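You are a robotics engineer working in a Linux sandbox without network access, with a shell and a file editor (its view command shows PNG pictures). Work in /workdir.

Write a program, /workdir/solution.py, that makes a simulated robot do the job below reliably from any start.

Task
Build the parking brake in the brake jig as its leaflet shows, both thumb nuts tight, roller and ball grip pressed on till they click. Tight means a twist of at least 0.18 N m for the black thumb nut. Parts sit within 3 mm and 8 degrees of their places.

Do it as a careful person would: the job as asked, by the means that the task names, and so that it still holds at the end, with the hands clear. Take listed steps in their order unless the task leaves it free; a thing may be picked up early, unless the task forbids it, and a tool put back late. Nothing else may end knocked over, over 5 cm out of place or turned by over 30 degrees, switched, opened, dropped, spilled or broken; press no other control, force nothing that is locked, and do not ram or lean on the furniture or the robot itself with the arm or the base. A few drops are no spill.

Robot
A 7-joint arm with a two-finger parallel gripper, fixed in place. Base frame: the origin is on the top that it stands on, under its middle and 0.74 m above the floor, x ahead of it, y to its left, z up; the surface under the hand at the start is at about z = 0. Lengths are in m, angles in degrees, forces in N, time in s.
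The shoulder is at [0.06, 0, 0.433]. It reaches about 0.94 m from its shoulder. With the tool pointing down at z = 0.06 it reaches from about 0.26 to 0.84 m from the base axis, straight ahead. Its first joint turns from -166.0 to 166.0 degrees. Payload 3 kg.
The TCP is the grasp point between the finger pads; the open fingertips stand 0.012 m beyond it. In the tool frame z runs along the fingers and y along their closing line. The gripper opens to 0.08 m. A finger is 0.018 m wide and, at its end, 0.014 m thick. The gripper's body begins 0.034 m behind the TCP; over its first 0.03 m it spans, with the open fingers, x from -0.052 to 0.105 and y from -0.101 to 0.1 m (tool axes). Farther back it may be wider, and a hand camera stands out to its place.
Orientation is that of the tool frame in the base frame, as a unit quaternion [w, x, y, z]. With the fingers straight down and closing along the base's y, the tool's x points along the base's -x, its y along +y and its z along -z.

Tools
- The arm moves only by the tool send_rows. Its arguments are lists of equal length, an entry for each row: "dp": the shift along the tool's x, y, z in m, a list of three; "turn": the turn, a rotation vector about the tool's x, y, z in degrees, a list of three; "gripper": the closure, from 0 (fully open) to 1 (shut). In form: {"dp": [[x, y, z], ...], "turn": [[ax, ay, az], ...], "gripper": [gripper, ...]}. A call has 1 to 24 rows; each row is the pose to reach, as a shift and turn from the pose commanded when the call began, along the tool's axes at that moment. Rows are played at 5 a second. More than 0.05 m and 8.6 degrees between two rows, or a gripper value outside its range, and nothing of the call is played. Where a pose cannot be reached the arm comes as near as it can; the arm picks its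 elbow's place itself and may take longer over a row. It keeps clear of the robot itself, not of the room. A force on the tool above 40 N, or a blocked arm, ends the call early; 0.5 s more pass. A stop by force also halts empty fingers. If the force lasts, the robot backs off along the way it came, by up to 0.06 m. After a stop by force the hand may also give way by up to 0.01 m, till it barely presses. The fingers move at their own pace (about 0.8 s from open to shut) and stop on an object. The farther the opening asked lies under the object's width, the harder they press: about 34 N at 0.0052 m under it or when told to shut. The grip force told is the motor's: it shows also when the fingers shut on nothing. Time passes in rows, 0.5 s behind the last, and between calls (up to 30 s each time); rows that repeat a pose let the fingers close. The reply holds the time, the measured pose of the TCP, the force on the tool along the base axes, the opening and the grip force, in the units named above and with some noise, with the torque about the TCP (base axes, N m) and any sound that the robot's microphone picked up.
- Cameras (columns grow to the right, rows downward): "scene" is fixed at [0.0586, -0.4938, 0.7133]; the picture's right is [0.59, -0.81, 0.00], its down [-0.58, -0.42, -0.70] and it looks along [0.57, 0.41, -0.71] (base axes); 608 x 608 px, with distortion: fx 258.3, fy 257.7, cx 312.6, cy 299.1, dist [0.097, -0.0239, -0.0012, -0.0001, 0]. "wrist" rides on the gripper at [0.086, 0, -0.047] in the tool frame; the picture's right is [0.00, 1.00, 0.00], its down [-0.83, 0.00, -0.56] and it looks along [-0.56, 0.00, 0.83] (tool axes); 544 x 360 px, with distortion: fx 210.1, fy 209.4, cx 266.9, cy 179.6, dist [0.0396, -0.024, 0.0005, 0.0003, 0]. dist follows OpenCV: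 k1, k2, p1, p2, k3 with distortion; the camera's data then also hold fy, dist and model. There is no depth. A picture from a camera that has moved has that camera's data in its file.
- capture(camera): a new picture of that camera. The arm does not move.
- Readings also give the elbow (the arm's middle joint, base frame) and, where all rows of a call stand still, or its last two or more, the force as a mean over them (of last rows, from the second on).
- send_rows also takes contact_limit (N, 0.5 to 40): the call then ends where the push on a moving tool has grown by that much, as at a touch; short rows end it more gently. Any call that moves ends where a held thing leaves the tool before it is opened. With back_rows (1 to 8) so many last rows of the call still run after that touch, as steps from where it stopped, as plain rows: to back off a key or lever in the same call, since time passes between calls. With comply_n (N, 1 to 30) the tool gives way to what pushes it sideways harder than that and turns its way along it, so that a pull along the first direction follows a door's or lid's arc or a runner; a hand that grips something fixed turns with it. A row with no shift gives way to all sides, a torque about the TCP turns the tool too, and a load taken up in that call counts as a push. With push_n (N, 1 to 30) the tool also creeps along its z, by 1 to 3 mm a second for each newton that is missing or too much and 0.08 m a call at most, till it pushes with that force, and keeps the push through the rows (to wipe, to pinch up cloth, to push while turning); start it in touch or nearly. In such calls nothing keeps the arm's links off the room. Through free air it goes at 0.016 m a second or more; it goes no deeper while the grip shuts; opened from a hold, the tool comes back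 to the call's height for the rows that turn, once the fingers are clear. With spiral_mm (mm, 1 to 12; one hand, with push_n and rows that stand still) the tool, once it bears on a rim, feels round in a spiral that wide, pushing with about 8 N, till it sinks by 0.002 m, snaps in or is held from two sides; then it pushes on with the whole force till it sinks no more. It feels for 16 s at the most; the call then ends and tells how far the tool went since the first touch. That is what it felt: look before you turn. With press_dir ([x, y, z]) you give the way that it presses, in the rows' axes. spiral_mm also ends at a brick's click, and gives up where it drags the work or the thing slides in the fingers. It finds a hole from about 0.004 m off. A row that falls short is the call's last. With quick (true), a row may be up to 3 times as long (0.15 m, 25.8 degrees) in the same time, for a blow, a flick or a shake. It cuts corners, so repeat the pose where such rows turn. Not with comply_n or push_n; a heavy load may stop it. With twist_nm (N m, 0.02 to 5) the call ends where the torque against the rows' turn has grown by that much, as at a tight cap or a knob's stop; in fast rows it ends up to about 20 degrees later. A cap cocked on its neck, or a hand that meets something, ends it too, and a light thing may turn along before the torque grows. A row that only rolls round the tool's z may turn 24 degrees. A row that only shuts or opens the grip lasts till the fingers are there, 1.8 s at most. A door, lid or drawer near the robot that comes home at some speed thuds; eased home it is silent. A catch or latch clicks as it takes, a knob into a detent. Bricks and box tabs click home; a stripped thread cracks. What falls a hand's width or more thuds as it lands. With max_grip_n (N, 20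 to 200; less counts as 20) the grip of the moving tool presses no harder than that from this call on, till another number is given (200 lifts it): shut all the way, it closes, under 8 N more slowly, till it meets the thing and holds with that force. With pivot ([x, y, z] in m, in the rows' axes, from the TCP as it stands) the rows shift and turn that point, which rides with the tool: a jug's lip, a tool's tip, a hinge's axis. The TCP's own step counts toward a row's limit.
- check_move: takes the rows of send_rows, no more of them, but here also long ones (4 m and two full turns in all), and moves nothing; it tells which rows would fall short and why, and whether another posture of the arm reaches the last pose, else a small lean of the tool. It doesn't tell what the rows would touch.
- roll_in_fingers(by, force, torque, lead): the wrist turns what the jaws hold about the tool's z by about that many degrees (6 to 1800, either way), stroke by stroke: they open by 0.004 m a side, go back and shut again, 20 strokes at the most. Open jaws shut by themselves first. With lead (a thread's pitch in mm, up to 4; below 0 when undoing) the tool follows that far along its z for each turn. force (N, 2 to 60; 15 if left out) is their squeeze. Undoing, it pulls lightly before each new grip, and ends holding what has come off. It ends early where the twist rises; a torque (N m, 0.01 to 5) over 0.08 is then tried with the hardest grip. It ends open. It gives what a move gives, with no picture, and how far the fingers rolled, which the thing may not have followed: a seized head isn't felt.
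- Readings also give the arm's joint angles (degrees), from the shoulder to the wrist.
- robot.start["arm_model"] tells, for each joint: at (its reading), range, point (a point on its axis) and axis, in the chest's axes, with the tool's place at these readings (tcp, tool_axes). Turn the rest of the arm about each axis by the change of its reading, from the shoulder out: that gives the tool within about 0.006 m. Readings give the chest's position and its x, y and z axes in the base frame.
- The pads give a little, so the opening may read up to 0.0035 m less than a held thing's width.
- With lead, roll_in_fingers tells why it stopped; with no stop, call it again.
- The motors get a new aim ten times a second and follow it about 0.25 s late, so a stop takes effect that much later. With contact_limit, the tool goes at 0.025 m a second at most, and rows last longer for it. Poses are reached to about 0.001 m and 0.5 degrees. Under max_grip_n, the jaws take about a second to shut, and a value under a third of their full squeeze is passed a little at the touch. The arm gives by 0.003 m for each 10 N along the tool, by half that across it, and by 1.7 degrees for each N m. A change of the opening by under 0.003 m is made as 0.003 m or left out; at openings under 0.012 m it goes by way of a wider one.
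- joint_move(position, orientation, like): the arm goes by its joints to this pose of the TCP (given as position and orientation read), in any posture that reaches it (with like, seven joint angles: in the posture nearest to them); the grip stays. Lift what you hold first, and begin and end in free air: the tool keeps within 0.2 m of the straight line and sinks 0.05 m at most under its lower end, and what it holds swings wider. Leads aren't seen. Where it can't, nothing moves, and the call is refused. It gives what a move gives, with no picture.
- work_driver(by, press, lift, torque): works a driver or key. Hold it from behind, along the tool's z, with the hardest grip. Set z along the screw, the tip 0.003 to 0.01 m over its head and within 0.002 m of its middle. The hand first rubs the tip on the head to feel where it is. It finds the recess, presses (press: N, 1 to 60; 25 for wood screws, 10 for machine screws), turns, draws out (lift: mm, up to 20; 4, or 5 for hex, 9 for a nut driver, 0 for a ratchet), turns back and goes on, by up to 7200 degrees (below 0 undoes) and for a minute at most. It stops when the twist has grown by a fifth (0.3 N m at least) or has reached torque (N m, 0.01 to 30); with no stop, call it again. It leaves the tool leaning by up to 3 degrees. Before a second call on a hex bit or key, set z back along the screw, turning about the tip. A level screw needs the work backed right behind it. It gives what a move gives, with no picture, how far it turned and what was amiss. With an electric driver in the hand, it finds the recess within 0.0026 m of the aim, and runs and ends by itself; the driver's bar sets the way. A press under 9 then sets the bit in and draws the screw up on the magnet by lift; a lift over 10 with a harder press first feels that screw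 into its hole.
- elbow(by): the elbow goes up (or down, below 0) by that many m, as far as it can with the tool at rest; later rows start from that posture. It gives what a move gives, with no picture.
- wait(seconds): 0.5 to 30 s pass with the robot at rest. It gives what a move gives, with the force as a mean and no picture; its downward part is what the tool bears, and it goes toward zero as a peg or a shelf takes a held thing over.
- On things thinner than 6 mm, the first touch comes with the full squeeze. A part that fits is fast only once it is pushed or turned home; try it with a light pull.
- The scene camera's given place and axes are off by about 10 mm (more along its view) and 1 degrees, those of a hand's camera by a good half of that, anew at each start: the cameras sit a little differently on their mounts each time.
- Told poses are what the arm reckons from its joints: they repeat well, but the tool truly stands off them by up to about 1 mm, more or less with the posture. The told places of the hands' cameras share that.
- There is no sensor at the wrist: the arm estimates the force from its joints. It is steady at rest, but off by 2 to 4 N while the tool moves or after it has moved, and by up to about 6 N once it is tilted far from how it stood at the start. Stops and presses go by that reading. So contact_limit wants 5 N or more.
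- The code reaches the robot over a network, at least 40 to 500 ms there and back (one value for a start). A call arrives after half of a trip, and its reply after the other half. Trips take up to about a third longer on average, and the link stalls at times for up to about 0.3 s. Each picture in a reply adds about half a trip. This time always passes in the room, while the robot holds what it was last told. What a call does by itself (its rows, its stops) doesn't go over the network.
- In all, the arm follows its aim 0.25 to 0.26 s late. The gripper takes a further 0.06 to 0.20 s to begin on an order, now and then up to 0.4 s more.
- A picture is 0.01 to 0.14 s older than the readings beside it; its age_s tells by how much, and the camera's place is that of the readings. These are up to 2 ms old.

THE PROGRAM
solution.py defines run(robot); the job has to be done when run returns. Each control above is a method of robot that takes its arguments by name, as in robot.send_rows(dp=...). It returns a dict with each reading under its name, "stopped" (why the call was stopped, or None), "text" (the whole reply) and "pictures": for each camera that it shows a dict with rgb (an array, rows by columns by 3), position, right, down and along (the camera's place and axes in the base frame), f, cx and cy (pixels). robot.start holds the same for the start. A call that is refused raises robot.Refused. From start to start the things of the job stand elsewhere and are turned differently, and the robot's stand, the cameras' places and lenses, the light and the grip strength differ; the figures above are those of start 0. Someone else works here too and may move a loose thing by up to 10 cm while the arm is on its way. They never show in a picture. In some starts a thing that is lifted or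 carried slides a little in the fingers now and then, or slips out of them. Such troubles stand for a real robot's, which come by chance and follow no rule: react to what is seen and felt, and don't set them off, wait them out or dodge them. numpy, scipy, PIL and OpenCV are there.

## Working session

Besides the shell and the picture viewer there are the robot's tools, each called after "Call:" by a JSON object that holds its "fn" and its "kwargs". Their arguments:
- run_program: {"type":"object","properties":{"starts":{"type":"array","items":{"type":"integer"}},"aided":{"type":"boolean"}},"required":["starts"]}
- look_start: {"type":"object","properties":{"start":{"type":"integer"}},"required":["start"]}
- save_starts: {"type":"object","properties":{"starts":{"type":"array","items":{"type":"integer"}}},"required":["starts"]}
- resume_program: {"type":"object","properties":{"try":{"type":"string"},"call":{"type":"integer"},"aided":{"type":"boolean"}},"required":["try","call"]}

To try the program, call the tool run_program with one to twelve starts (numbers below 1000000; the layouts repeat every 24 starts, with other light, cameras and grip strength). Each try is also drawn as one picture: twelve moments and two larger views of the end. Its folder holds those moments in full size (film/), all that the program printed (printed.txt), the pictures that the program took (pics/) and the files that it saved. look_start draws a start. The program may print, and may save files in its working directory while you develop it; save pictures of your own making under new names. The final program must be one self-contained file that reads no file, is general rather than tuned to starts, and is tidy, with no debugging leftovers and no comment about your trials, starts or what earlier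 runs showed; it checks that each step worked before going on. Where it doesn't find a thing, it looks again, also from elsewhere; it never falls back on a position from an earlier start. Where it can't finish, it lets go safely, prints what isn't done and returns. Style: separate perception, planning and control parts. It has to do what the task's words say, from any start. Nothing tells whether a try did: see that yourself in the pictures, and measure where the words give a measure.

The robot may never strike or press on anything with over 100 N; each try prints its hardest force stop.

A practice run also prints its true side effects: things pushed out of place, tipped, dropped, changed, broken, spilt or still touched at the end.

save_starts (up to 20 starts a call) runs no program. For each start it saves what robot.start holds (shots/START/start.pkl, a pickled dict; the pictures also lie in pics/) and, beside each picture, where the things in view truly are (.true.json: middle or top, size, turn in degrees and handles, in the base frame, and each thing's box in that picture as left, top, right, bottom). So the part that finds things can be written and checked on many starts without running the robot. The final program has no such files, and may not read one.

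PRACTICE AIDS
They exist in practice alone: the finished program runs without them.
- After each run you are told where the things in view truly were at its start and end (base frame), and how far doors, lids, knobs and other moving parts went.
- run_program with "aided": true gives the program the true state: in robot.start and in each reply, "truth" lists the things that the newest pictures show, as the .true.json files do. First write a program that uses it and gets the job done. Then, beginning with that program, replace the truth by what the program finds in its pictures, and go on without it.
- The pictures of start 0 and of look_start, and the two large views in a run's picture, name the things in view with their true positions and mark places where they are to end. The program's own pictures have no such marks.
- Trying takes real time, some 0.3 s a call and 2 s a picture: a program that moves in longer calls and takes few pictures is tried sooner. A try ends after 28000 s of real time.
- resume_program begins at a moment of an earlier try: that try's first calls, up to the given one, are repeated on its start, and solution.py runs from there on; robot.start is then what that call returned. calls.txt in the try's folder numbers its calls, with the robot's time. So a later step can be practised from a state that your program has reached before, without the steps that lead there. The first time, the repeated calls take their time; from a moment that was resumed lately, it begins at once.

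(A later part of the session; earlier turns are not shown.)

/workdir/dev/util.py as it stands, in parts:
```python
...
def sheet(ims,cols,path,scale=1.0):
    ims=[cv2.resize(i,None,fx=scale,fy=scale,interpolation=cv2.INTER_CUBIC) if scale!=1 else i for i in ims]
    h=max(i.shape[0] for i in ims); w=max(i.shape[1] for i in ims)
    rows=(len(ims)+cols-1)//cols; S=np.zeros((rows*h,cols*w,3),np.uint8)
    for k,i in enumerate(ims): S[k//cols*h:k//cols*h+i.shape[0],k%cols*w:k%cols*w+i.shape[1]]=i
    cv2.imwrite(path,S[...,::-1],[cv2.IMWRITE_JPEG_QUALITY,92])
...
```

```bash
cd /workdir && cat src/a_geometry.py src/b_shapes.py src/d_kinematics.py
```

```text
"""Builds the parking brake in the brake jig, as its leaflet shows.

Lengths are in metres (shapes are written in millimetres), angles in degrees, and poses are 4 x 4 matrices.
The file has these parts: geometry, shapes, perception, planning, control and the job itself.
"""
import itertools

import cv2
import numpy as np
from scipy.ndimage import map_coordinates
from scipy.spatial import ConvexHull
from scipy.spatial.transform import Rotation

MM = 1e-3
EX, EY, EZ = np.eye(3)


class Trouble(Exception):
    """A step did not go as planned."""


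# ======================================================================================================================
# Geometry
# ======================================================================================================================

def unit(v):
    v = np.asarray(v, float)
    return v / np.maximum(np.linalg.norm(v, axis=-1, keepdims=True), 1e-12)


def turn(axis, degrees):
    return Rotation.from_rotvec(np.radians(degrees) * unit(axis)).as_matrix()


def turn_vector(rotation):
    return Rotation.from_matrix(rotation).as_rotvec(degrees=True)


def angle_between(a, b):
    return np.degrees(np.arccos(np.clip(np.dot(unit(a), unit(b)), -1, 1)))


def align(a, b):
    """The smallest rotation that takes direction a to direction b."""
    axis = np.cross(a, b)
    if np.linalg.norm(axis) < 1e-9:
        axis = np.cross(a, EX if abs(unit(a)[0]) < 0.9 else EY)
    return turn(axis, angle_between(a, b))


def pose(position=(0, 0, 0), rotation=np.eye(3)):
    result = np.eye(4)
    result[:3, :3], result[:3, 3] = rotation, position
    return result


def flat_pose(x, y, z, yaw=0.0):
    return pose((x, y, z), turn(EZ, yaw))


def yaw_of(frame):
    return np.degrees(np.arctan2(frame[1, 0], frame[0, 0]))


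def inverse(frame):
    return pose(-frame[:3, :3].T @ frame[:3, 3], frame[:3, :3].T)


def apply(frame, points):
    return np.asarray(points) @ frame[:3, :3].T + frame[:3, 3]


def shifted(frame, by):
    return pose(frame[:3, 3] + by, frame[:3, :3])


def nudged(frame, step, centre):
    """The frame after a shift step[:3] and a turn step[3:] (radians) about centre."""
    rotation = Rotation.from_rotvec(step[3:]).as_matrix()
    return pose(centre + step[:3] + rotation @ (frame[:3, 3] - centre), rotation @ frame[:3, :3])


def blend(a, b, share):
    rotation = Rotation.from_rotvec(turn_vector(b[:3, :3] @ a[:3, :3].T) * share, degrees=True).as_matrix()
    return pose(a[:3, 3] + share * (b[:3, 3] - a[:3, 3]), rotation @ a[:3, :3])


def apart(a, b):
    """Distance and angle between two poses."""
    return np.linalg.norm(a[:3, 3] - b[:3, 3]), np.linalg.norm(turn_vector(b[:3, :3] @ a[:3, :3].T))


class Solid:
    """A convex solid, the hull of some points (mm). A bore only lends its rims to the outline of its body."""

    def __init__(self, points, material, bore=False):
        hull = ConvexHull(np.asarray(points, float) * MM)
        self.material, self.bore = material, bore
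        self.corners = hull.points[hull.vertices]
        self.planes = np.unique(np.round(hull.equations, 7), axis=0)
        self.triangles = hull.points[hull.simplices]
        self.centre = (self.corners.min(0) + self.corners.max(0)) / 2
        self.radius = np.linalg.norm(self.corners - self.centre, axis=1).max()
        face, side = np.nonzero(hull.neighbors > np.arange(len(hull.neighbors))[:, None])
        normals = np.stack([hull.equations[face, :3], hull.equations[hull.neighbors[face, side], :3]], 1)
        ends = np.stack([self.triangles[face, (side + 1) % 3], self.triangles[face, (side + 2) % 3]], 1)
        bent = np.sum(normals[:, 0] * normals[:, 1], 1) < 0.99999
        self.edge_ends, self.edge_normals = ends[bent], normals[bent]

    def distance(self, points):
        """Negative inside; outside, never more than the true distance."""
        return (points @ self.planes[:, :3].T + self.planes[:, 3]).max(1)

    def blocks(self, points, eye):
        """Which of the points this solid hides from the eye."""
        rays = eye - points
        share = np.clip(np.sum((self.centre - points) * rays, 1) / np.sum(rays * rays, 1), 0, 1)
        near = np.linalg.norm(points + share[:, None] * rays - self.centre, axis=1) < self.radius
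        hidden = np.zeros(len(points), bool)
        if near.any():
            outside = points[near] @ self.planes[:, :3].T + self.planes[:, 3] + 0.1 * MM
            rate = rays[near] @ self.planes[:, :3].T
            cross = -outside / np.where(np.abs(rate) < 1e-12, 1e-12, rate)
            enter = np.where(rate < 0, cross, 0).max(1)
            hidden[near] = np.maximum(enter, 0) < np.where(rate >= 0, cross, 1).min(1)
        return hidden

    def surface(self, spacing):
        """Points all over the solid, about spacing apart."""
        points = [self.corners]
        for a, b, c in self.triangles:
            steps = int(np.ceil(max(np.linalg.norm(b - a), np.linalg.norm(c - a), np.linalg.norm(c - b)) / spacing))
            i, j = np.triu_indices(steps + 1)
            points.append(a + np.outer(i, b - a) / steps + np.outer(j - i, c - a) / steps)
        points = np.vstack(points)
        return points[np.unique(np.floor(points / spacing), axis=0, return_index=True)[1]]


def ring(x, y, z, radius):
    sides = 1 if radius == 0 else 16 if radius < 2.5 else 24 if radius < 7 else 36
    angles = np.arange(sides) * 2 * np.pi / sides
    radius *= 1 + (np.pi / sides) ** 2 / 3
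    return np.c_[x + radius * np.cos(angles), y + radius * np.sin(angles), np.full(sides, z)]


def slab(discs, bottom, top, material):
    """An upright plate whose outline is the hull of discs (x, y, radius)."""
    return Solid(np.vstack([ring(x, y, z, radius) for x, y, radius in discs for z in (bottom, top)]), material)


def pin(x, y, radius, bottom, top, material, taper=0.0, tip=0.0):
    """An upright cylinder whose radius shrinks by taper over the last tip of its length."""
    rings = [(bottom, radius), (top - tip, radius), (top, radius - taper)]
    return Solid(np.vstack([ring(x, y, z, r) for z, r in rings]), material)


def bore(x, y, radius, bottom, top):
    return Solid(np.vstack([ring(x, y, z, radius) for z in (bottom, top)]), None, bore=True)


def box(xs, ys, zs, material=None):
    return Solid(list(itertools.product(xs, ys, zs)), material)


def sphere(z, radius, material):
    angles = np.radians(np.arange(-84, 85, 12))
    rings = [ring(0, 0, z + radius * np.sin(a), radius * np.cos(a) * 1.002) for a in angles]
    return Solid(np.vstack(rings), material)


class Body:
    """A rigid thing made of solids, with samples of its edges (for sight) and of its surface (for clearance)."""

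    def __init__(self, solids, edge_step=1.2 * MM, surface_step=3 * MM):
        self.solids = [solid for solid in solids if not solid.bore]
        self.corners = np.vstack([solid.corners for solid in self.solids])
        self.centre = (self.corners.min(0) + self.corners.max(0)) / 2
        self.radius = np.linalg.norm(self.corners - self.centre, axis=1).max()
        self.surface = np.vstack([solid.surface(surface_step) for solid in self.solids])
        samples = [self._edge_samples(solid, edge_step) for solid in solids]
        self.edge_points, self.edge_tangents, self.edge_normals, self.edge_lengths = map(np.concatenate, zip(*samples))
        self.edge_solid = np.concatenate([np.full(len(s[0]), k) for k, s in enumerate(samples)])
        self.edge_is_rim = np.array([solid.bore for solid in solids])[self.edge_solid]
        self.edge_material = np.array([solid.material or '' for solid in solids])[self.edge_solid]
        self.edge_is_sharp = np.sum(self.edge_normals[:, 0] * self.edge_normals[:, 1], 1) < 0.65

    def _edge_samples(self, solid, step):
        along = solid.edge_ends[:, 1] - solid.edge_ends[:, 0]
        lengths = np.linalg.norm(along, axis=1)
        counts = np.maximum(1, np.round(lengths / step)).astype(int)
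        edge = np.repeat(np.arange(len(counts)), counts)
        share = (np.concatenate([np.arange(n) for n in counts]) + 0.5) / counts[edge]
        points, normals = solid.edge_ends[edge, 0] + share[:, None] * along[edge], solid.edge_normals[edge]
        keep = np.ones(len(points), bool)
        if solid.bore:
            keep = np.abs(normals[:, :, 2]).max(1) > 0.99
        else:
            lean = 0.05 * MM * unit(normals[:, 0] - normals[:, 1])
            for other in self.solids:
                if other is not solid:
                    covered = [other.distance(points + sign * lean) < 0 for sign in (1, -1)]
                    keep &= ~(covered[0] | covered[1]) if other.material == solid.material else ~(
                        covered[0] & covered[1])
        return points[keep], unit(along)[edge][keep], normals[keep], (lengths / counts)[edge][keep]

    def distance(self, points):
        return np.min([solid.distance(points) for solid in self.solids], axis=0)

    def blocks(self, points, eye):
        return np.any([solid.blocks(points, eye) for solid in self.solids], axis=0)

    def outline(self, eye):
        """Indices of the edge samples that show from the eye, and which of them lie on a solid's contour."""
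        facing = np.einsum('nij,nj->ni', self.edge_normals, eye - self.edge_points) > 0
        contour = facing[:, 0] != facing[:, 1]
        cap_shows = np.any(facing & (np.abs(self.edge_normals[:, :, 2]) > 0.99), axis=1)
        shows = np.where(self.edge_is_rim, cap_shows, contour | (facing.all(1) & self.edge_is_sharp))
        index = np.flatnonzero(shows)
        index = index[~self.blocks(self.edge_points[index], eye)]
        return index, (contour & ~self.edge_is_rim)[index]


# ======================================================================================================================
# Shapes (mm). A part's z is up when it is built in; the jig's x runs along its label and its y towards the leaflet.
# ======================================================================================================================

JIG = Body(
    [box((-99.5, 99.5), (-87.4, 87.4), (0, 14), 'green'), box((-71.4, -0.3), (-71.7, -59.2), (13.9, 14.15), 'white')]
    + [pin(x, y, 4.5, 14, 23.4, 'white', 1.3, 3) for x, y in
       ((-26.8, -2.2), (-8.3, -15.1), (1.7, 24.3), (35.9, -15.1), (67.9, 4.6))]
    + [pin(x, y, 4, 14, 34, 'white', 1.45, 3.7) for x, y in ((-73.3, 41.2), (-55.4, 62.7), (44.5, -55), (71.8, -50.3))]
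    + [pin(x, y, 8.1, 14, 25, 'white') for x, y in ((-82.2, 67.1), (60.6, -66.4))]
    + [pin(x, y, 5.2, 14, 14.8, 'black') for x in (-90, 90) for y in (-78.8, 78.8)], edge_step=1.6 * MM)


# ======================================================================================================================
# Planning: the arm's kinematics
# ======================================================================================================================

class Kinematics:
    """The seven-joint arm. Joint angles are those of the readings."""
    LINKS = ((0, 0.0, 0), (0, 0, -90), (0, 0.316, 90), (0.0825, 0, 90), (-0.0825, 0.384, -90), (0, 0, 90),
             (0.088, 0, 90))
    SIGNS = np.array([1, 1, 1, -1, 1, -1, 1])
    ZEROS = np.array([0, 0, 0, 0, 0, 180, 45])
    TOOL = flat_pose(0, 0, 0.2072, 135)
    POSTURE_WEIGHTS = np.array([0, 0, 1.0, 0, 0.7, 0, 0.02])
    # Spheres (link, x, y, z, radius) round the elbow, the forearm and the wrist.
    SPHERES = np.array([
        (3, 0, 0, 0.05, 0.06), (3, 0, 0, -0.05, 0.06), (3, -0.08, 0.08, 0, 0.06), (4, 0, 0, -0.23, 0.058),
        (4, 0, 0.045, -0.18, 0.045), (4, 0, 0.08, -0.12, 0.035), (4, 0, 0.085, -0.06, 0.038), (4, 0, 0.08, 0, 0.052),
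        (4, 0, 0.03, 0, 0.052), (5, 0, 0, 0.005, 0.052), (5, 0.088, 0.04, 0, 0.048), (5, 0.088, -0.015, 0, 0.048),
        (6, 0, 0, 0.075, 0.046), (6, 0.035, 0.035, 0.083, 0.026), (6, 0.05, 0.05, 0.083, 0.022)])

    def __init__(self, start):
        model = start['arm_model']
        self.shoulder = np.array(start['chest position']) + model['point'][0]
        self.low, self.high = np.array(model['range']).T

    def frames(self, joints):
        """The frames of the seven links and of the tool, for one or many sets of joint angles."""
        angles = np.radians(np.asarray(joints) * self.SIGNS + self.ZEROS)
        frame, frames = pose(self.shoulder), []
        for k, (reach, rise, twist) in enumerate(self.LINKS):
            spin = np.zeros(angles.shape[:-1] + (4, 4))
            spin[..., 0, 0] = spin[..., 1, 1] = np.cos(angles[..., k])
            spin[..., 1, 0] = np.sin(angles[..., k])
            spin[..., 0, 1] = -spin[..., 1, 0]
            spin[..., 2, 2], spin[..., 3, 3], spin[..., 2, 3] = 1, 1, rise
            c, s = np.cos(np.radians(twist)), np.sin(np.radians(twist))
            frame = frame @ np.array([[1, 0, 0, reach], [0, c, -s, 0], [0, s, c, 0], [0, 0, 0, 1]]) @ spin
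            frames.append(frame)
        return np.stack(frames + [frame @ self.TOOL], -3)

    def tool(self, joints):
        return self.frames(joints)[..., 7, :, :]

    def spheres(self, joints):
        frames = self.frames(joints)[..., self.SPHERES[:, 0].astype(int), :, :]
        return np.einsum('...ij,...j->...i', frames[..., :3, :3], self.SPHERES[:, 1:4]) + frames[..., :3, 3]

    def margin(self, joints):
        return np.minimum(joints - self.low, self.high - joints).min(-1)

    def awkwardness(self, joints):
        """How far postures are from an upright elbow and a straight wrist, and how near to a joint's end."""
        room = np.minimum(joints - self.low, self.high - joints)
        return (np.sum(self.POSTURE_WEIGHTS * (joints / 60) ** 2, -1) + np.sum(np.maximum(0, 1 - room / 14) ** 2, -1)
                + np.maximum(0, 1 - joints[..., 3] / 50) ** 2 * 4)

    def _first_guess(self, targets):
        offset = targets[:, :3, 3] - 0.15 * targets[:, :3, 2] - self.shoulder
        guess = np.tile([0.0, 25, 0, 120, 0, 35, 0], (len(targets), 1))
        guess[:, 0] = np.degrees(np.arctan2(offset[:, 1], offset[:, 0]))
        tools = self.tool(guess)
        rest = tools[:, :3, :3].transpose(0, 2, 1) @ targets[:, :3, :3]
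        roll = np.degrees(np.arctan2(rest[:, 1, 0] - rest[:, 0, 1], rest[:, 0, 0] + rest[:, 1, 1]))
        middle = (self.low[6] + self.high[6]) / 2
        guess[:, 6] = np.clip((roll - middle + 180) % 360 - 180 + middle, self.low[6] + 5, self.high[6] - 5)
        return guess

    def solve(self, targets, near=None, rounds=45):
        """Joint angles for tool poses and whether they reach them; in an easy posture, or close to the one given."""
        targets = np.asarray(targets).reshape(-1, 4, 4)
        joints = self._first_guess(targets) if near is None else np.broadcast_to(near, (len(targets), 7)).copy()
        for count in range(rounds + 1):
            frames = self.frames(joints)
            tools = frames[:, 7]
            twist = Rotation.from_matrix(targets[:, :3, :3] @ tools[:, :3, :3].transpose(0, 2, 1)).as_rotvec()
            error = np.c_[targets[:, :3, 3] - tools[:, :3, 3], 0.3 * twist]
            reached = np.linalg.norm(error, axis=1) < 0.2 * MM
            if count == rounds or (near is not None and reached.all()):
                return joints, reached
            axes = frames[:, :7, :3, 2] * self.SIGNS[:, None]
            jacobian = np.concatenate([np.cross(axes, tools[:, None, :3, 3] - frames[:, :7, :3, 3]), 0.3 * axes], 2)
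            squeeze = np.maximum(0, self.low + 12 - joints) - np.maximum(0, joints - self.high + 12)
            wish = np.radians(0.4 * squeeze - (0.25 * self.POSTURE_WEIGHTS * joints if near is None else 0))
            wish *= count < rounds - 10
            error -= np.einsum('nji,nj->ni', jacobian, wish)
            normal = jacobian.transpose(0, 2, 1) @ jacobian + 2e-4 * np.eye(6)
            step = np.degrees(wish + (jacobian @ np.linalg.solve(normal, error[..., None]))[..., 0])
            step /= np.maximum(1, np.abs(step).max(1, keepdims=True) / 15)
            joints = np.clip(joints + step, self.low + 1.5, self.high - 1.5)
```

```bash
cd /workdir && cat dev/fit0.py dev/e3.py dev/util.py dev/m4.py
```

```text
"""dev: plain edge fit used for measuring shapes"""
import sys,pickle; sys.path[:0]=['/workdir/src','/workdir/dev']
from a_geometry import *
from util import *
class View:
    def __init__(s,p,X=np.eye(4)):
        s.rgb=p['rgb']; s.img=cv2.GaussianBlur(p['rgb'].astype(np.float32),(0,0),0.5)
        s.told=pose(p['position'],Rotation.from_matrix(np.c_[p['right'],p['down'],p['along']]).as_matrix()); s.pose=s.told@X
        s.f=np.array([p['f'],p['fy']]); s.c=np.array([p['cx'],p['cy']]); s.dist=np.array(p['dist'])
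    def project(s,P):
        c=apply(inverse(s.pose),P); z=np.maximum(c[:,2],1e-3); x,y=c[:,0]/z,c[:,1]/z; r2=np.minimum(x*x+y*y,3.0); k1,k2,p1,p2,k3=s.dist
        k=1+r2*(k1+r2*(k2+r2*k3))
        return np.c_[x*k+2*p1*x*y+p2*(r2+2*x*x),y*k+p1*(r2+2*y*y)+2*p2*x*y]*s.f+s.c, c[:,2]
def measure(v,body,T,sig,occ=()):
    eye=v.pose[:3,3]; idx,con=body.outline(apply(inverse(T),eye))
    P=apply(T,body.edge_points[idx]); Tn=body.edge_tangents[idx]@T[:3,:3].T
    uv,z=v.project(P); ok=(z>0.02)&(uv[:,0]>6)&(uv[:,0]<v.rgb.shape[1]-7)&(uv[:,1]>6)&(uv[:,1]<v.rgb.shape[0]-7)
    if v.rgb.shape[0]==360: ok&=~((uv[:,1]>250)&(np.abs(uv[:,0]-267)>65))&(uv[:,1]<345)
    for b,Tb in occ: ok&=~b.blocks(apply(inverse(Tb),P),apply(inverse(Tb),eye))
    idx,con,P,Tn,uv=idx[ok],con[ok],P[ok],Tn[ok],uv[ok]
    if not len(idx): return None
    J=np.stack([(v.project(P+1e-5*e)[0]-uv)/1e-5 for e in np.eye(3)],2)
    t=np.einsum('nij,nj->ni',J,Tn); ln=np.linalg.norm(t,axis=1)*body.edge_lengths[idx]; t=unit(t); n=np.c_[t[:,1],-t[:,0]]
    s=np.arange(-3*sig-1.5,3*sig+1.51,0.25)
    prof=0
    for a in (-0.8,0,0.8):
        q=uv[:,None]+s[None,:,None]*n[:,None]+a*t[:,None]
        prof=prof+np.stack([map_coordinates(v.img[...,c],[q[...,1],q[...,0]],order=1,mode='nearest') for c in range(3)],2)/3
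    g=np.linalg.norm(prof[:,4:]-prof[:,:-4],axis=2); s=s[2:-2]
    pk=(g[:,1:-1]>=g[:,2:])&(g[:,1:-1]>g[:,:-2]); sc=pk*np.sqrt(g[:,1:-1])*np.exp(-s[1:-1]**2/2/sig**2)
    k=sc.argmax(1)+1; gk=g[np.arange(len(k)),k]; d=s[k]
    w=g**2*np.exp(-(s[None]-d[:,None])**2/2/0.6**2); d=(w*s).sum(1)/(w.sum(1)+1e-9)
    w=ln*gk**2/(gk**2+12**2)*(sc.max(1)>0)/(1+(d/(0.7*sig))**2)
    return dict(idx=idx,P=P,A=np.einsum('ni,nij->nj',n,J),d=d,w=w,uv=uv,n=n,ln=ln,g=gk)
def skewJ(m,c): return np.c_[m['A'],np.cross(m['P']-c,m['A'])]
def refine(body,T,views,prior=(.01,.01,.01,.3,.3,.3),sigs=(4,3,2,2,1.5,1,1,1),occ=()):
    acc=np.zeros(6); L=np.diag(1/np.array(prior)**2)
    for sig in sigs:
        c=apply(T,body.centre); H=L.copy(); b=-L@acc
        for v in views:
            m=measure(v,body,T,sig,occ)
            if m is None: continue
            J=skewJ(m,c); H+=J.T@(J*m['w'][:,None]); b+=J.T@(m['w']*m['d'])
        st=np.linalg.solve(H,b); acc+=st; T=nudged(T,st,c)
    return T
def draw(v,items,scale=4,margin=8,gain=1.5,crop=None):
    U=[]
    for body,T in items:
        idx,_=body.outline(apply(inverse(T),v.pose[:3,3])); U.append(v.project(apply(T,body.edge_points[idx]))[0])
    U=np.vstack(U); x0,y0=np.maximum(U.min(0)-margin,0).astype(int); x1,y1=(U.max(0)+margin).astype(int)
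    if crop: x0,y0,x1,y1=crop
    im=cv2.resize(bright(v.rgb[y0:y1,x0:x1],gain),None,fx=scale,fy=scale,interpolation=cv2.INTER_CUBIC)
    for u in U:
        x,y=np.round((u-[x0,y0]+.5)*scale-.5).astype(int); im[max(y,0):max(y+1,0),max(x,0):max(x+1,0)]=(255,0,255); im[max(y,0):max(y+2,0),max(x,0):max(x+2,0)]=(255,255,0)
    return im
def fit_dims(make,dims,T,views,free,prior=(.01,.01,.01,.3,.3,.3),sigs=(2,1.5,1,1,1),dsig=1.5):
    """make(dims)->list of solids; dims dict in mm"""
    from scipy.spatial import cKDTree
    d0=dict(dims); dims=dict(dims); acc=np.zeros(6)
    for sig in sigs:
        so=make(dims); body=Body(so,surface_step=.05); D=[]
        for k in free:
            s2=make({**dims,k:dims[k]+0.02}); disp=np.zeros_like(body.edge_points)
            for j,(a,b) in enumerate(zip(so,s2)):
                sel=body.edge_solid==j
                if not sel.any() or (a.corners.shape==b.corners.shape and np.allclose(a.corners,b.corners,atol=1e-9)): continue
                N=body.edge_normals[sel]; P=body.edge_points[sel]; off=np.zeros((len(P),2))
                for f in (0,1):
                    pl=b.planes[(N[:,f]@b.planes[:,:3].T).argmax(1)]; off[:,f]=-((P*pl[:,:3]).sum(1)+pl[:,3])
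                    pl=a.planes[(N[:,f]@a.planes[:,:3].T).argmax(1)]; off[:,f]+=((P*pl[:,:3]).sum(1)+pl[:,3])
                disp[sel]=np.einsum('nij,nj->ni',np.linalg.pinv(N),off)/0.02
            D.append(disp@T[:3,:3].T)
        n=6+len(free); L=np.diag(np.r_[1/np.array(prior)**2,np.full(len(free),1/dsig**2)]); H=L.copy(); b=-L@np.r_[acc,[dims[k]-d0[k] for k in free]]; c=T[:3,3]; E=[]
        for v in views:
            m=measure(v,body,T,sig)
            if m is None: continue
            J=np.c_[skewJ(m,c),np.stack([(m['A']*x[m['idx']]).sum(1) for x in D],1)]; H+=J.T@(J*m['w'][:,None]); b+=J.T@(m['w']*m['d']); E.append(np.median(np.abs(m['d'])))
        st=np.linalg.solve(H,b); acc+=st[:6]; T=nudged(T,st[:6],c)
        for k,x in zip(free,st[6:]): dims[k]+=x
    print({k:round(float(dims[k]),2) for k in free},'med',np.round(E,2))
    return dims,T,Body(make(dims),surface_step=.05)
def calibrate(items,views,X,sigs=(5,4,3,2,2,1.5,1,1),sv=(1e-5,1e-5),verbose=False):
    """items: [body,T,prior,viewidx]; returns X, updates poses"""
    nI=len(items); n=6+6*nI+6*len(views); acc=np.zeros(n)
    L=np.diag(1/np.r_[[.006]*3,[.012]*3,np.concatenate([i[2] for i in items]),np.tile([sv[0]]*3+[sv[1]]*3,len(views))]**2)
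    for sig in sigs:
        H=L.copy(); b=-L@acc
        for k,v in enumerate(views):
            o=6+6*nI+6*k; v.pose=nudged(v.told@X,acc[o:o+6],(v.told@X)[:3,3])
            for j,it in enumerate(items):
                if k not in it[3]: continue
                m=measure(v,it[0],it[1],sig)
                if m is None: continue
                J=np.zeros((len(m['d']),n)); Jc=-skewJ(m,v.pose[:3,3]); R=v.pose[:3,:3]
                J[:,:3]=Jc[:,:3]@R; J[:,3:6]=Jc[:,3:]@R; J[:,6+6*j:12+6*j]=skewJ(m,it[1][:3,3]); J[:,o:o+6]=Jc
                H+=J.T@(J*m['w'][:,None]); b+=J.T@(m['w']*m['d'])
        st=np.linalg.solve(H,b); acc+=st; X=X@nudged(np.eye(4),st[:6],np.zeros(3))
        for j,it in enumerate(items): it[1]=nudged(it[1],st[6+6*j:12+6*j],it[1][:3,3])
    for k,v in enumerate(views):
        o=6+6*nI+6*k; v.pose=nudged(v.told@X,acc[o:o+6],(v.told@X)[:3,3])
        if verbose: print(k,np.round(acc[o:o+3]*1000,2),np.round(np.degrees(acc[o+3:o+6]),3))
    return X
def show(T): return f"{np.round(T[:3,3]*1000,2)} rv {np.round(turn_vector(T[:3,:3]),2)}"

def dim_jac(make,dims,free,T):
    so=make(dims); body=Body(so,surface_step=.05); D=[]
    for k in free:
        s2=make({**dims,k:dims[k]+0.02}); disp=np.zeros_like(body.edge_points)
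        for j,(a,b) in enumerate(zip(so,s2)):
            sel=body.edge_solid==j
            if not sel.any() or (a.corners.shape==b.corners.shape and np.allclose(a.corners,b.corners,atol=1e-9)): continue
            N=body.edge_normals[sel]; P=body.edge_points[sel]; off=np.zeros((len(P),2))
            for f in (0,1):
                pl=b.planes[(N[:,f]@b.planes[:,:3].T).argmax(1)]; off[:,f]=-((P*pl[:,:3]).sum(1)+pl[:,3])
                pl=a.planes[(N[:,f]@a.planes[:,:3].T).argmax(1)]; off[:,f]+=((P*pl[:,:3]).sum(1)+pl[:,3])
            disp[sel]=np.einsum('nij,nj->ni',np.linalg.pinv(N),off)/0.02
        D.append(disp@T[:3,:3].T)
    return body,D
def joint(make,dims,free,T,prior,views,X,sigs,sv=(.0004,.0015),intr=(1e-4,)*4,dsig=1.5,init=None):
    nf=len(free); o0=16+nf; n=o0+6*len(views); acc=np.zeros(n); dims=dict(dims)
    if init is not None: acc[o0:]=np.ravel(init)
    L=np.diag(1/np.r_[[.02]*3,[.03]*3,prior,intr,[dsig]*nf,np.tile([sv[0]]*3+[sv[1]]*3,len(views))]**2)
    for sig in sigs:
        body,D=dim_jac(make,dims,free,T); H=L.copy(); b=-L@acc; E=[]
        for k,v in enumerate(views):
            o=o0+6*k; v.pose=nudged(v.told@X,acc[o:o+6],T[:3,3])
            m=measure(v,body,T,sig)
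            J=np.zeros((len(m['d']),n)); Jc=-skewJ(m,v.pose[:3,3]); R=v.pose[:3,:3]
            J[:,:3]=Jc[:,:3]@R; J[:,3:6]=Jc[:,3:]@R; J[:,6:12]=skewJ(m,T[:3,3]); J[:,o:o+6]=-J[:,6:12]
            e=m['uv']-v.c; J[:,12]=(m['n']*e).sum(1); J[:,13:15]=m['n']; J[:,15]=J[:,12]*((e/v.f)**2).sum(1)
            if nf: J[:,16:o0]=np.stack([(m['A']*x[m['idx']]).sum(1) for x in D],1)
            w=m['w']*4; H+=J.T@(J*w[:,None]); b+=J.T@(w*m['d']); E.append(np.median(np.abs(m['d'])))
        st=np.linalg.solve(H,b); acc+=st; X=X@nudged(np.eye(4),st[:6],np.zeros(3)); T=nudged(T,st[6:12],T[:3,3])
        for k,x in zip(free,st[16:]): dims[k]+=x
        for v in views: v.f=v.f*(1+st[12]); v.c=v.c+st[13:15]; v.dist=v.dist+[st[15],0,0,0,0]
        print('X',show(X),'T',show(T),'intr',np.round(acc[12:16],4),'med',round(np.mean(E),3))
    N=acc[o0:].reshape(-1,6)
    for k,v in enumerate(views): v.pose=nudged(v.told@X,N[k],T[:3,3])
    return dims,T,X,N
def ray(v,u):
    K=np.array([[v.f[0],0,v.c[0]],[0,v.f[1],v.c[1]],[0,0,1]])
    x=cv2.undistortPoints(np.array([[u]],float),K,v.dist)[0,0]
    return v.pose[:3,3],v.pose[:3,:3]@unit([x[0],x[1],1])
def tri(obs):
    A=np.zeros((3,3));b=np.zeros(3)
    for v,u in obs:
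        o,d=ray(v,u); M=np.eye(3)-np.outer(d,d); A+=M; b+=M@o
    return np.linalg.solve(A,b)
def onz(v,u,z):
    o,d=ray(v,u); return o+d*(z-o[2])/d[2]

import pickle
DOWN=np.diag([-1.,1,-1])
def quat(R):
    x,y,z,w=Rotation.from_matrix(R).as_quat(); return [float(w),float(x),float(y),float(z)]
CAM=pose((.0857,0,-.0477),turn(EY,-34.2)@turn(EZ,90))
def proj(p,P):
    c=(P-p['position'])@np.c_[p['right'],p['down'],p['along']]; x=c[...,:2]/c[...,2:]; r2=np.minimum((x*x).sum(-1,keepdims=True),3)
    return x*(1+r2*(p['dist'][0]+r2*p['dist'][1]))*[p['f'],p['fy']]+[p['cx'],p['cy']]
def find_jig(p):
    xs=np.arange(0,.8,.002); ys=np.arange(-.5,.65,.002); G=np.stack(np.meshgrid(xs,ys),-1); P=np.dstack([G,np.full(G.shape[:2],.014)])
    uv=proj(p,P).astype(np.float32); im=cv2.remap(cv2.GaussianBlur(p['rgb'],(0,0),.7),uv[...,0],uv[...,1],cv2.INTER_LINEAR).astype(np.float32)+2
    g=((im[...,1]>1.12*im[...,0])&(im[...,1]>1.06*im[...,2])).astype(np.float32); best=None
    u=np.stack(np.meshgrid(np.arange(-75,76)*2.,np.arange(-75,76)*2.),-1)
    for a in range(-180,180,4):
        w=u@turn(EZ,a)[:2,:2]; m=np.maximum(abs(w[...,0])-99.5,abs(w[...,1])-87.4); t=np.where(m<0,1.,np.where(m<12,-1.,0))
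        t[(abs(w[...,0]+36)<36)&(abs(w[...,1]+65.5)<6)]=-3
        s=cv2.filter2D(g,-1,t.astype(np.float32),borderType=cv2.BORDER_CONSTANT); k=np.unravel_index(s.argmax(),s.shape)
        if best is None or s[k]>best[0]: best=(s[k],flat_pose(xs[k[1]],ys[k[0]],0,a))
    return best
def run(robot):
    K=Kinematics(robot.start); LOG=[]
    def go(C,name):
        T=C@inverse(CAM); q,ok=K.solve(T)
        if not ok[0]: return
        try: r=robot.joint_move(position=T[:3,3].tolist(),orientation=quat(T[:3,:3]),like=q[0].tolist())
        except robot.Refused as e: return
        c=robot.capture(camera='wrist'); LOG.append(dict(name=name,pic=c['pictures']['wrist'],truth=c.get('truth'))); return LOG[-1]['pic']
    def cam(target,dist,tilt,yaw):
        R=turn(EZ,yaw)@DOWN@turn(EY,34.2-tilt)@CAM[:3,:3]; return pose(np.array(target)-dist*R[:,2],R)
    s,J=find_jig(go(cam((.42,.1,0),.52,0,0),'top'))
    az=np.degrees(np.arctan2(J[1,3],J[0,3]-.06)); c=J[:3,3]
    for t,y in ((0,0),(30,-75),(0,90),(30,170),(30,60)): go(cam(c,.27,t,az+y),'jig') or go(cam(c+.05*unit(c),.27,t,az+y),'jig')
    go(cam(c,.42,0,az),'survey')
    for x,y in ((-.27,0),(-.2,.16),(.2,.16),(.27,0)):
        c=apply(J,(x,y,0)); az=np.degrees(np.arctan2(c[1],c[0]-.06))
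        for t in (0,-15,15,30):
            if go(cam(c,.42,t,az),'survey'): break
    pickle.dump((J,LOG),open('log.pkl','wb'))
import cv2,numpy as np,pickle
def sheet(ims,cols,path,scale=1.0):
    ims=[cv2.resize(i,None,fx=scale,fy=scale,interpolation=cv2.INTER_CUBIC) if scale!=1 else i for i in ims]
    h=max(i.shape[0] for i in ims); w=max(i.shape[1] for i in ims)
    rows=(len(ims)+cols-1)//cols; S=np.zeros((rows*h,cols*w,3),np.uint8)
    for k,i in enumerate(ims): S[k//cols*h:k//cols*h+i.shape[0],k%cols*w:k%cols*w+i.shape[1]]=i
    cv2.imwrite(path,S[...,::-1],[cv2.IMWRITE_JPEG_QUALITY,92])
def bright(i,g=1.5): return np.clip(i.astype(float)*g,0,255).astype(np.uint8)
from fit0 import *
L=pickle.load(open('/workdir/runs/006_start6/log.pkl','rb'))
_,TJ,X,_=pickle.load(open('jig3.pkl','rb')); V=[View(l['pic'],X) for l in L]
def mount(d): return [slab([(0,0,d['r']),(d['L'],0,d['r'])],0,d['t'],'black'),box((d['x0'],d['x1']),(d['y0'],d['y1']),(0,d['bz']),'black')]+[s for x in (0,d['L']) for s in (pin(x,0,d['sr'],d['t'],d['sz'],'black'),pin(x,0,d['tr'],d['sz'],d['top'],'steel',d['tt'],2))]
def shoe(d): return [pin(0,0,d['R'],0,d['t'],'steel'),slab([(0,0,d['r']),(d['L'],0,d['r'])],0,d['t'],'steel'),bore(0,0,d['b'],0,d['t']),pin(d['px'],0,d['pr'],d['t'],d['pz'],'steel',.5,1),pin(d['L'],0,d['qr'],d['t'],d['qz'],'steel',.5,1)]
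def lever(d): return [pin(0,0,d['R'],0,d['t'],'blue'),slab([(0,0,d['r0']),(d['px'],0,d['r1'])],0,d['t'],'blue'),slab([(0,0,d['r2']),(d['L'],0,d['r3'])],0,d['t'],'blue'),bore(0,0,d['b'],0,d['t']),pin(d['px'],0,d['pr'],d['t'],d['pz'],'steel',.5,1),pin(d['qx'],0,d['qr'],d['t'],d['qz'],'steel',.5,1)]
def bush(d): return [pin(0,0,d['R'],0,d['t'],'bronze'),pin(0,0,d['r'],d['t'],d['h'],'bronze'),bore(0,0,d['b'],0,d['h'])]
def nut(d): return [pin(0,0,d['R'],d['z'],d['h'],'black'),pin(0,0,8,0,d['z'],'black'),bore(0,0,d['b'],0,d['h'])]
def ball(d): return [sphere(d['z'],d['R'],'red'),pin(0,0,d['r'],0,12,'red')]
def roller(d): return [pin(0,0,d['R'],0,d['h'],'black',d['tp'],45)]
def collar(d): return [pin(0,0,d['R'],0,d['h'],'white'),bore(0,0,d['b'],0,d['h'])]
def link(d): return [slab([(0,0,d['r']),(d['L'],0,d['r'])],0,d['t'],'orange'),bore(0,0,d['b'],0,d['t']),bore(d['L'],0,d['b'],0,d['t'])]
def cover(d): return [slab([(0,0,d['r']),(d['L'],0,d['r']),(d['ax'],d['ay'],d['ar'])],0,d['t'],'grey'),bore(0,0,d['b'],0,d['t']),bore(d['L'],0,d['b'],0,d['t'])]
def lie(yaw,tilt): return turn(EZ,yaw)@turn(EY,tilt)
J={
'mount':(mount,dict(r=13.5,L=56,t=8,x0=39,x1=67,y0=19,y1=50.5,bz=40,sr=4,sz=35,tr=4,top=50,tt=1),(11,12),(.242,.087,.025),[turn(EZ,-35+a) for a in(0,90,180,270)],1),
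'shoe':(shoe,dict(R=12,r=9,L=72,t=10,b=6.5,px=40,pr=2.5,pz=19,qr=5,qz=46),(15,16,17,18),(.276,.453,.023),[turn(EZ,-16+a) for a in(0,180)],1),
'lever':(lever,dict(R=12,t=10,r0=9,r1=8,px=28,r2=9,r3=8,L=-97,b=6.5,pr=2.5,pz=19,qx=-97,qr=3,qz=24),(19,20,21,22),(.112,.36,.026),[turn(EZ,76+a)@turn(EY,b)@turn(EX,c) for a in(0,180) for b in(-10,0,10) for c in (-15,0,15)],0),
'bush':(bush,dict(R=9.5,t=2,r=6,h=14,b=4.2),(23,24,25,26,1,2,3),(.445,.241,.021),[np.eye(3)],1),
'nut':(nut,dict(R=12.5,z=6,h=16,b=4.5),(27,28,29,30,10),(.399,.409,.008),[np.eye(3)],1),
'ball':(ball,dict(R=15,z=22,r=8),(31,32,33,34),(.456,.457,.015),[lie(a,82) for a in range(0,360,30)],0),
'roller':(roller,dict(R=11,h=46,tp=.3),(35,36,37,38,1,6,10),(.351,.306,.025),[lie(a,90) for a in range(0,180,15)],0),
'collar':(collar,dict(R=8.5,h=11,b=4.2),(39,40,41,42),(.546,.26,.024),[np.eye(3)],1),
'link':(link,dict(r=8,L=46,t=7,b=3.5),(43,44,45,46),(.646,.203,.0215),[np.eye(3)],1),
'cover':(cover,dict(r=13,L=56,t=6,b=4.5,ax=28,ay=-25,ar=4),(47,48,49,50),(.646,.273,.021),[np.eye(3)],1)}
ims=[]; out={}
for n in sys.argv[1:]:
    mk,d,vi,c,Rs,flat=J[n]; vs=[V[i] for i in vi]; B=Body(mk(d),surface_step=.05); best=None
    pr=(.01,.01,.0002,.001,.001,.3) if flat else (.01,.01,.003,.2,.2,.3)
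    for R in Rs:
        T=refine(B,pose(np.array(c)-R@B.centre,R),vs,pr,sigs=(4,3,2,1.5))
        ms=[measure(v,B,T,1) for v in vs]; sc=sum(m['w'].sum() for m in ms)/sum(m['ln'].sum() for m in ms)
        if best is None or sc>best[0]: best=(sc,T)
    print(n,round(best[0],2),end=' '); d,T,B=fit_dims(mk,d,best[1],vs,list(d),pr,sigs=(3,2,2,1.5,1,1),dsig=2.5)
    print('   centre',np.round(1000*apply(T,B.centre),1),'size',np.round(1000*np.ptp(B.corners,axis=0),1),round(yaw_of(T),1))
    ims+=[cv2.resize(i,None,fx=400/max(i.shape),fy=400/max(i.shape),interpolation=cv2.INTER_AREA) for i in [draw(v,[(B,T)],5,gain=1.8) for v in vs[:4]]]
sheet(ims,4,'v/a.jpg')
```

View /workdir/start0/pics/000_scene.png

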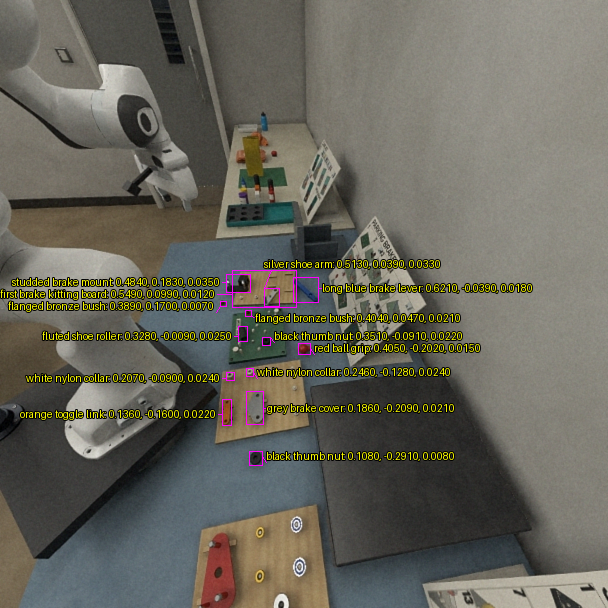

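```bash
cd /workdir && cat start0/pics/000_scene.json; ls shots/0 shots/0/pics; python3 -c "
import json
d=json.load(open('shots/0/pics/000_scene.true.json'))
print(d)
"; ls dev/v | head -50
```

```text
{"position": [0.0586, -0.4938, 0.7133], "right": [0.5866, -0.8099, 0.0], "down": [-0.5761, -0.4173, -0.7028], "along": [0.5692, 0.4122, -0.7114], "f": 258.3, "cx": 312.6, "cy": 299.1, "fy": 257.7, "dist": [0.097, -0.0239, -0.0012, -0.0001, 0], "model": "radial", "age_s": 0.067}shots/0:
pics
start.pkl

shots/0/pics:
000_scene.json
000_scene.png
000_scene.true.json
000_wrist.json
000_wrist.png
000_wrist.true.json
{'time_s': 0.0, 'things': [{'name': 'studded brake mount', 'centre': [0.484, 0.183, 0.035], 'size': [0.083, 0.064, 0.05], 'yaw': -57.0, 'tilt': 0, 'foot_top_z': [0.01, 0.06], 'box': [226, 274, 250, 292]}, {'name': 'flanged bronze bush', 'centre': [0.389, 0.17, 0.007], 'size': [0.019, 0.019, 0.014], 'yaw': 21.0, 'tilt': 0, 'foot_top_z': [0.0, 0.014], 'box': [220, 301, 226, 306]}, {'name': 'white nylon collar', 'centre': [0.207, -0.09, 0.024], 'size': [0.017, 0.017, 0.011], 'yaw': -134.0, 'tilt': 0, 'foot_top_z': [0.018, 0.029], 'box': [226, 372, 234, 380]}, {'name': 'flanged bronze bush', 'centre': [0.404, 0.047, 0.021], 'size': [0.019, 0.019, 0.014], 'yaw': -63.0, 'tilt': 0, 'foot_top_z': [0.014, 0.028], 'box': [245, 310, 251, 316]}, {'name': 'white nylon collar', 'centre': [0.246, -0.128, 0.024], 'size': [0.017, 0.017, 0.011], 'yaw': -134.0, 'tilt': 0, 'foot_top_z': [0.018, 0.029], 'box': [246, 368, 253, 376]}, {'name': 'long blue brake lever', 'centre': [0.621, -0.039, 0.018], 'size': [0.141, 0.024, 0.024], 'yaw': 77.0, 'tilt': 7, 'foot_top_z': [-0.001, 0.036], 'box': [293, 277, 318, 302]}, {'name': 'silver shoe arm', 'centre': [0.513, 0.039, 0.033], 'size': [0.093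, 0.024, 0.046], 'yaw': -166.0, 'tilt': 0, 'foot_top_z': [0.01, 0.056], 'box': [264, 288, 279, 306]}, {'name': 'orange toggle link', 'centre': [0.136, -0.16, 0.022], 'size': [0.062, 0.016, 0.007], 'yaw': -134.0, 'tilt': 0, 'foot_top_z': [0.018, 0.025], 'box': [222, 399, 231, 425]}, {'name': 'grey brake cover', 'centre': [0.186, -0.209, 0.021], 'size': [0.082, 0.042, 0.006], 'yaw': -134.0, 'tilt': 0, 'foot_top_z': [0.018, 0.024], 'box': [246, 391, 263, 424]}, {'name': 'black thumb nut', 'centre': [0.351, -0.091, 0.022], 'size': [0.025, 0.025, 0.016], 'yaw': 147.0, 'tilt': 0, 'foot_top_z': [0.014, 0.03], 'box': [262, 337, 270, 345]}, {'name': 'black thumb nut', 'centre': [0.108, -0.291, 0.008], 'size': [0.025, 0.025, 0.016], 'yaw': 74.0, 'tilt': 0, 'foot_top_z': [0.0, 0.016], 'box': [249, 451, 262, 465]}, {'name': 'red ball grip', 'centre': [0.405, -0.202, 0.015], 'size': [0.032, 0.03, 0.037], 'yaw': -130.0, 'tilt': 82, 'foot_top_z': [-0.003, 0.032], 'box': [298, 343, 310, 354]}, {'name': 'fluted shoe roller', 'centre': [0.328, -0.009, 0.025], 'size': [0.022, 0.022, 0.046], 'yaw': -125.0, 'tilt': 89, 'foot_top_z': [0.014, 0.036], 'box': [238, 326, 247, 341]}, {'name': 'first brake kitting board', 'centre': [0.549, 0.099, 0.012], 'size': [0.19, 0.23, 0.023], 'yaw': -140.0, 'tilt': 0, 'foot_top_z': [0.0, 0.023], 'box': [232, 270, 296, 307]}]}
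a.jpg
b.jpg
leaf0.jpg
leaf1.jpg
leaf2.jpg
sc0.png
sc1.png
```

```bash
cd /workdir/dev && cat > s1.py <<'E'
import pickle,sys
from util import *
J,L=pickle.load(open(f'../runs/009_start{sys.argv[1]}/log.pkl','rb'))
print([l['name'] for l in L])
sheet([l['pic']['rgb'] for l in L],3,'v/a.jpg')
E
python3 s1.py 24; python3 -c "
import cv2
for k in range(3): print(cv2.imread(f'/workdir/dev/v/leaf{k}.jpg').shape)"
```

```text
['top', 'jig', 'jig', 'jig', 'jig', 'jig', 'survey', 'survey', 'survey', 'survey', 'survey']
(1456, 1788, 3)
(1792, 1814, 3)
(720, 1640, 3)
```

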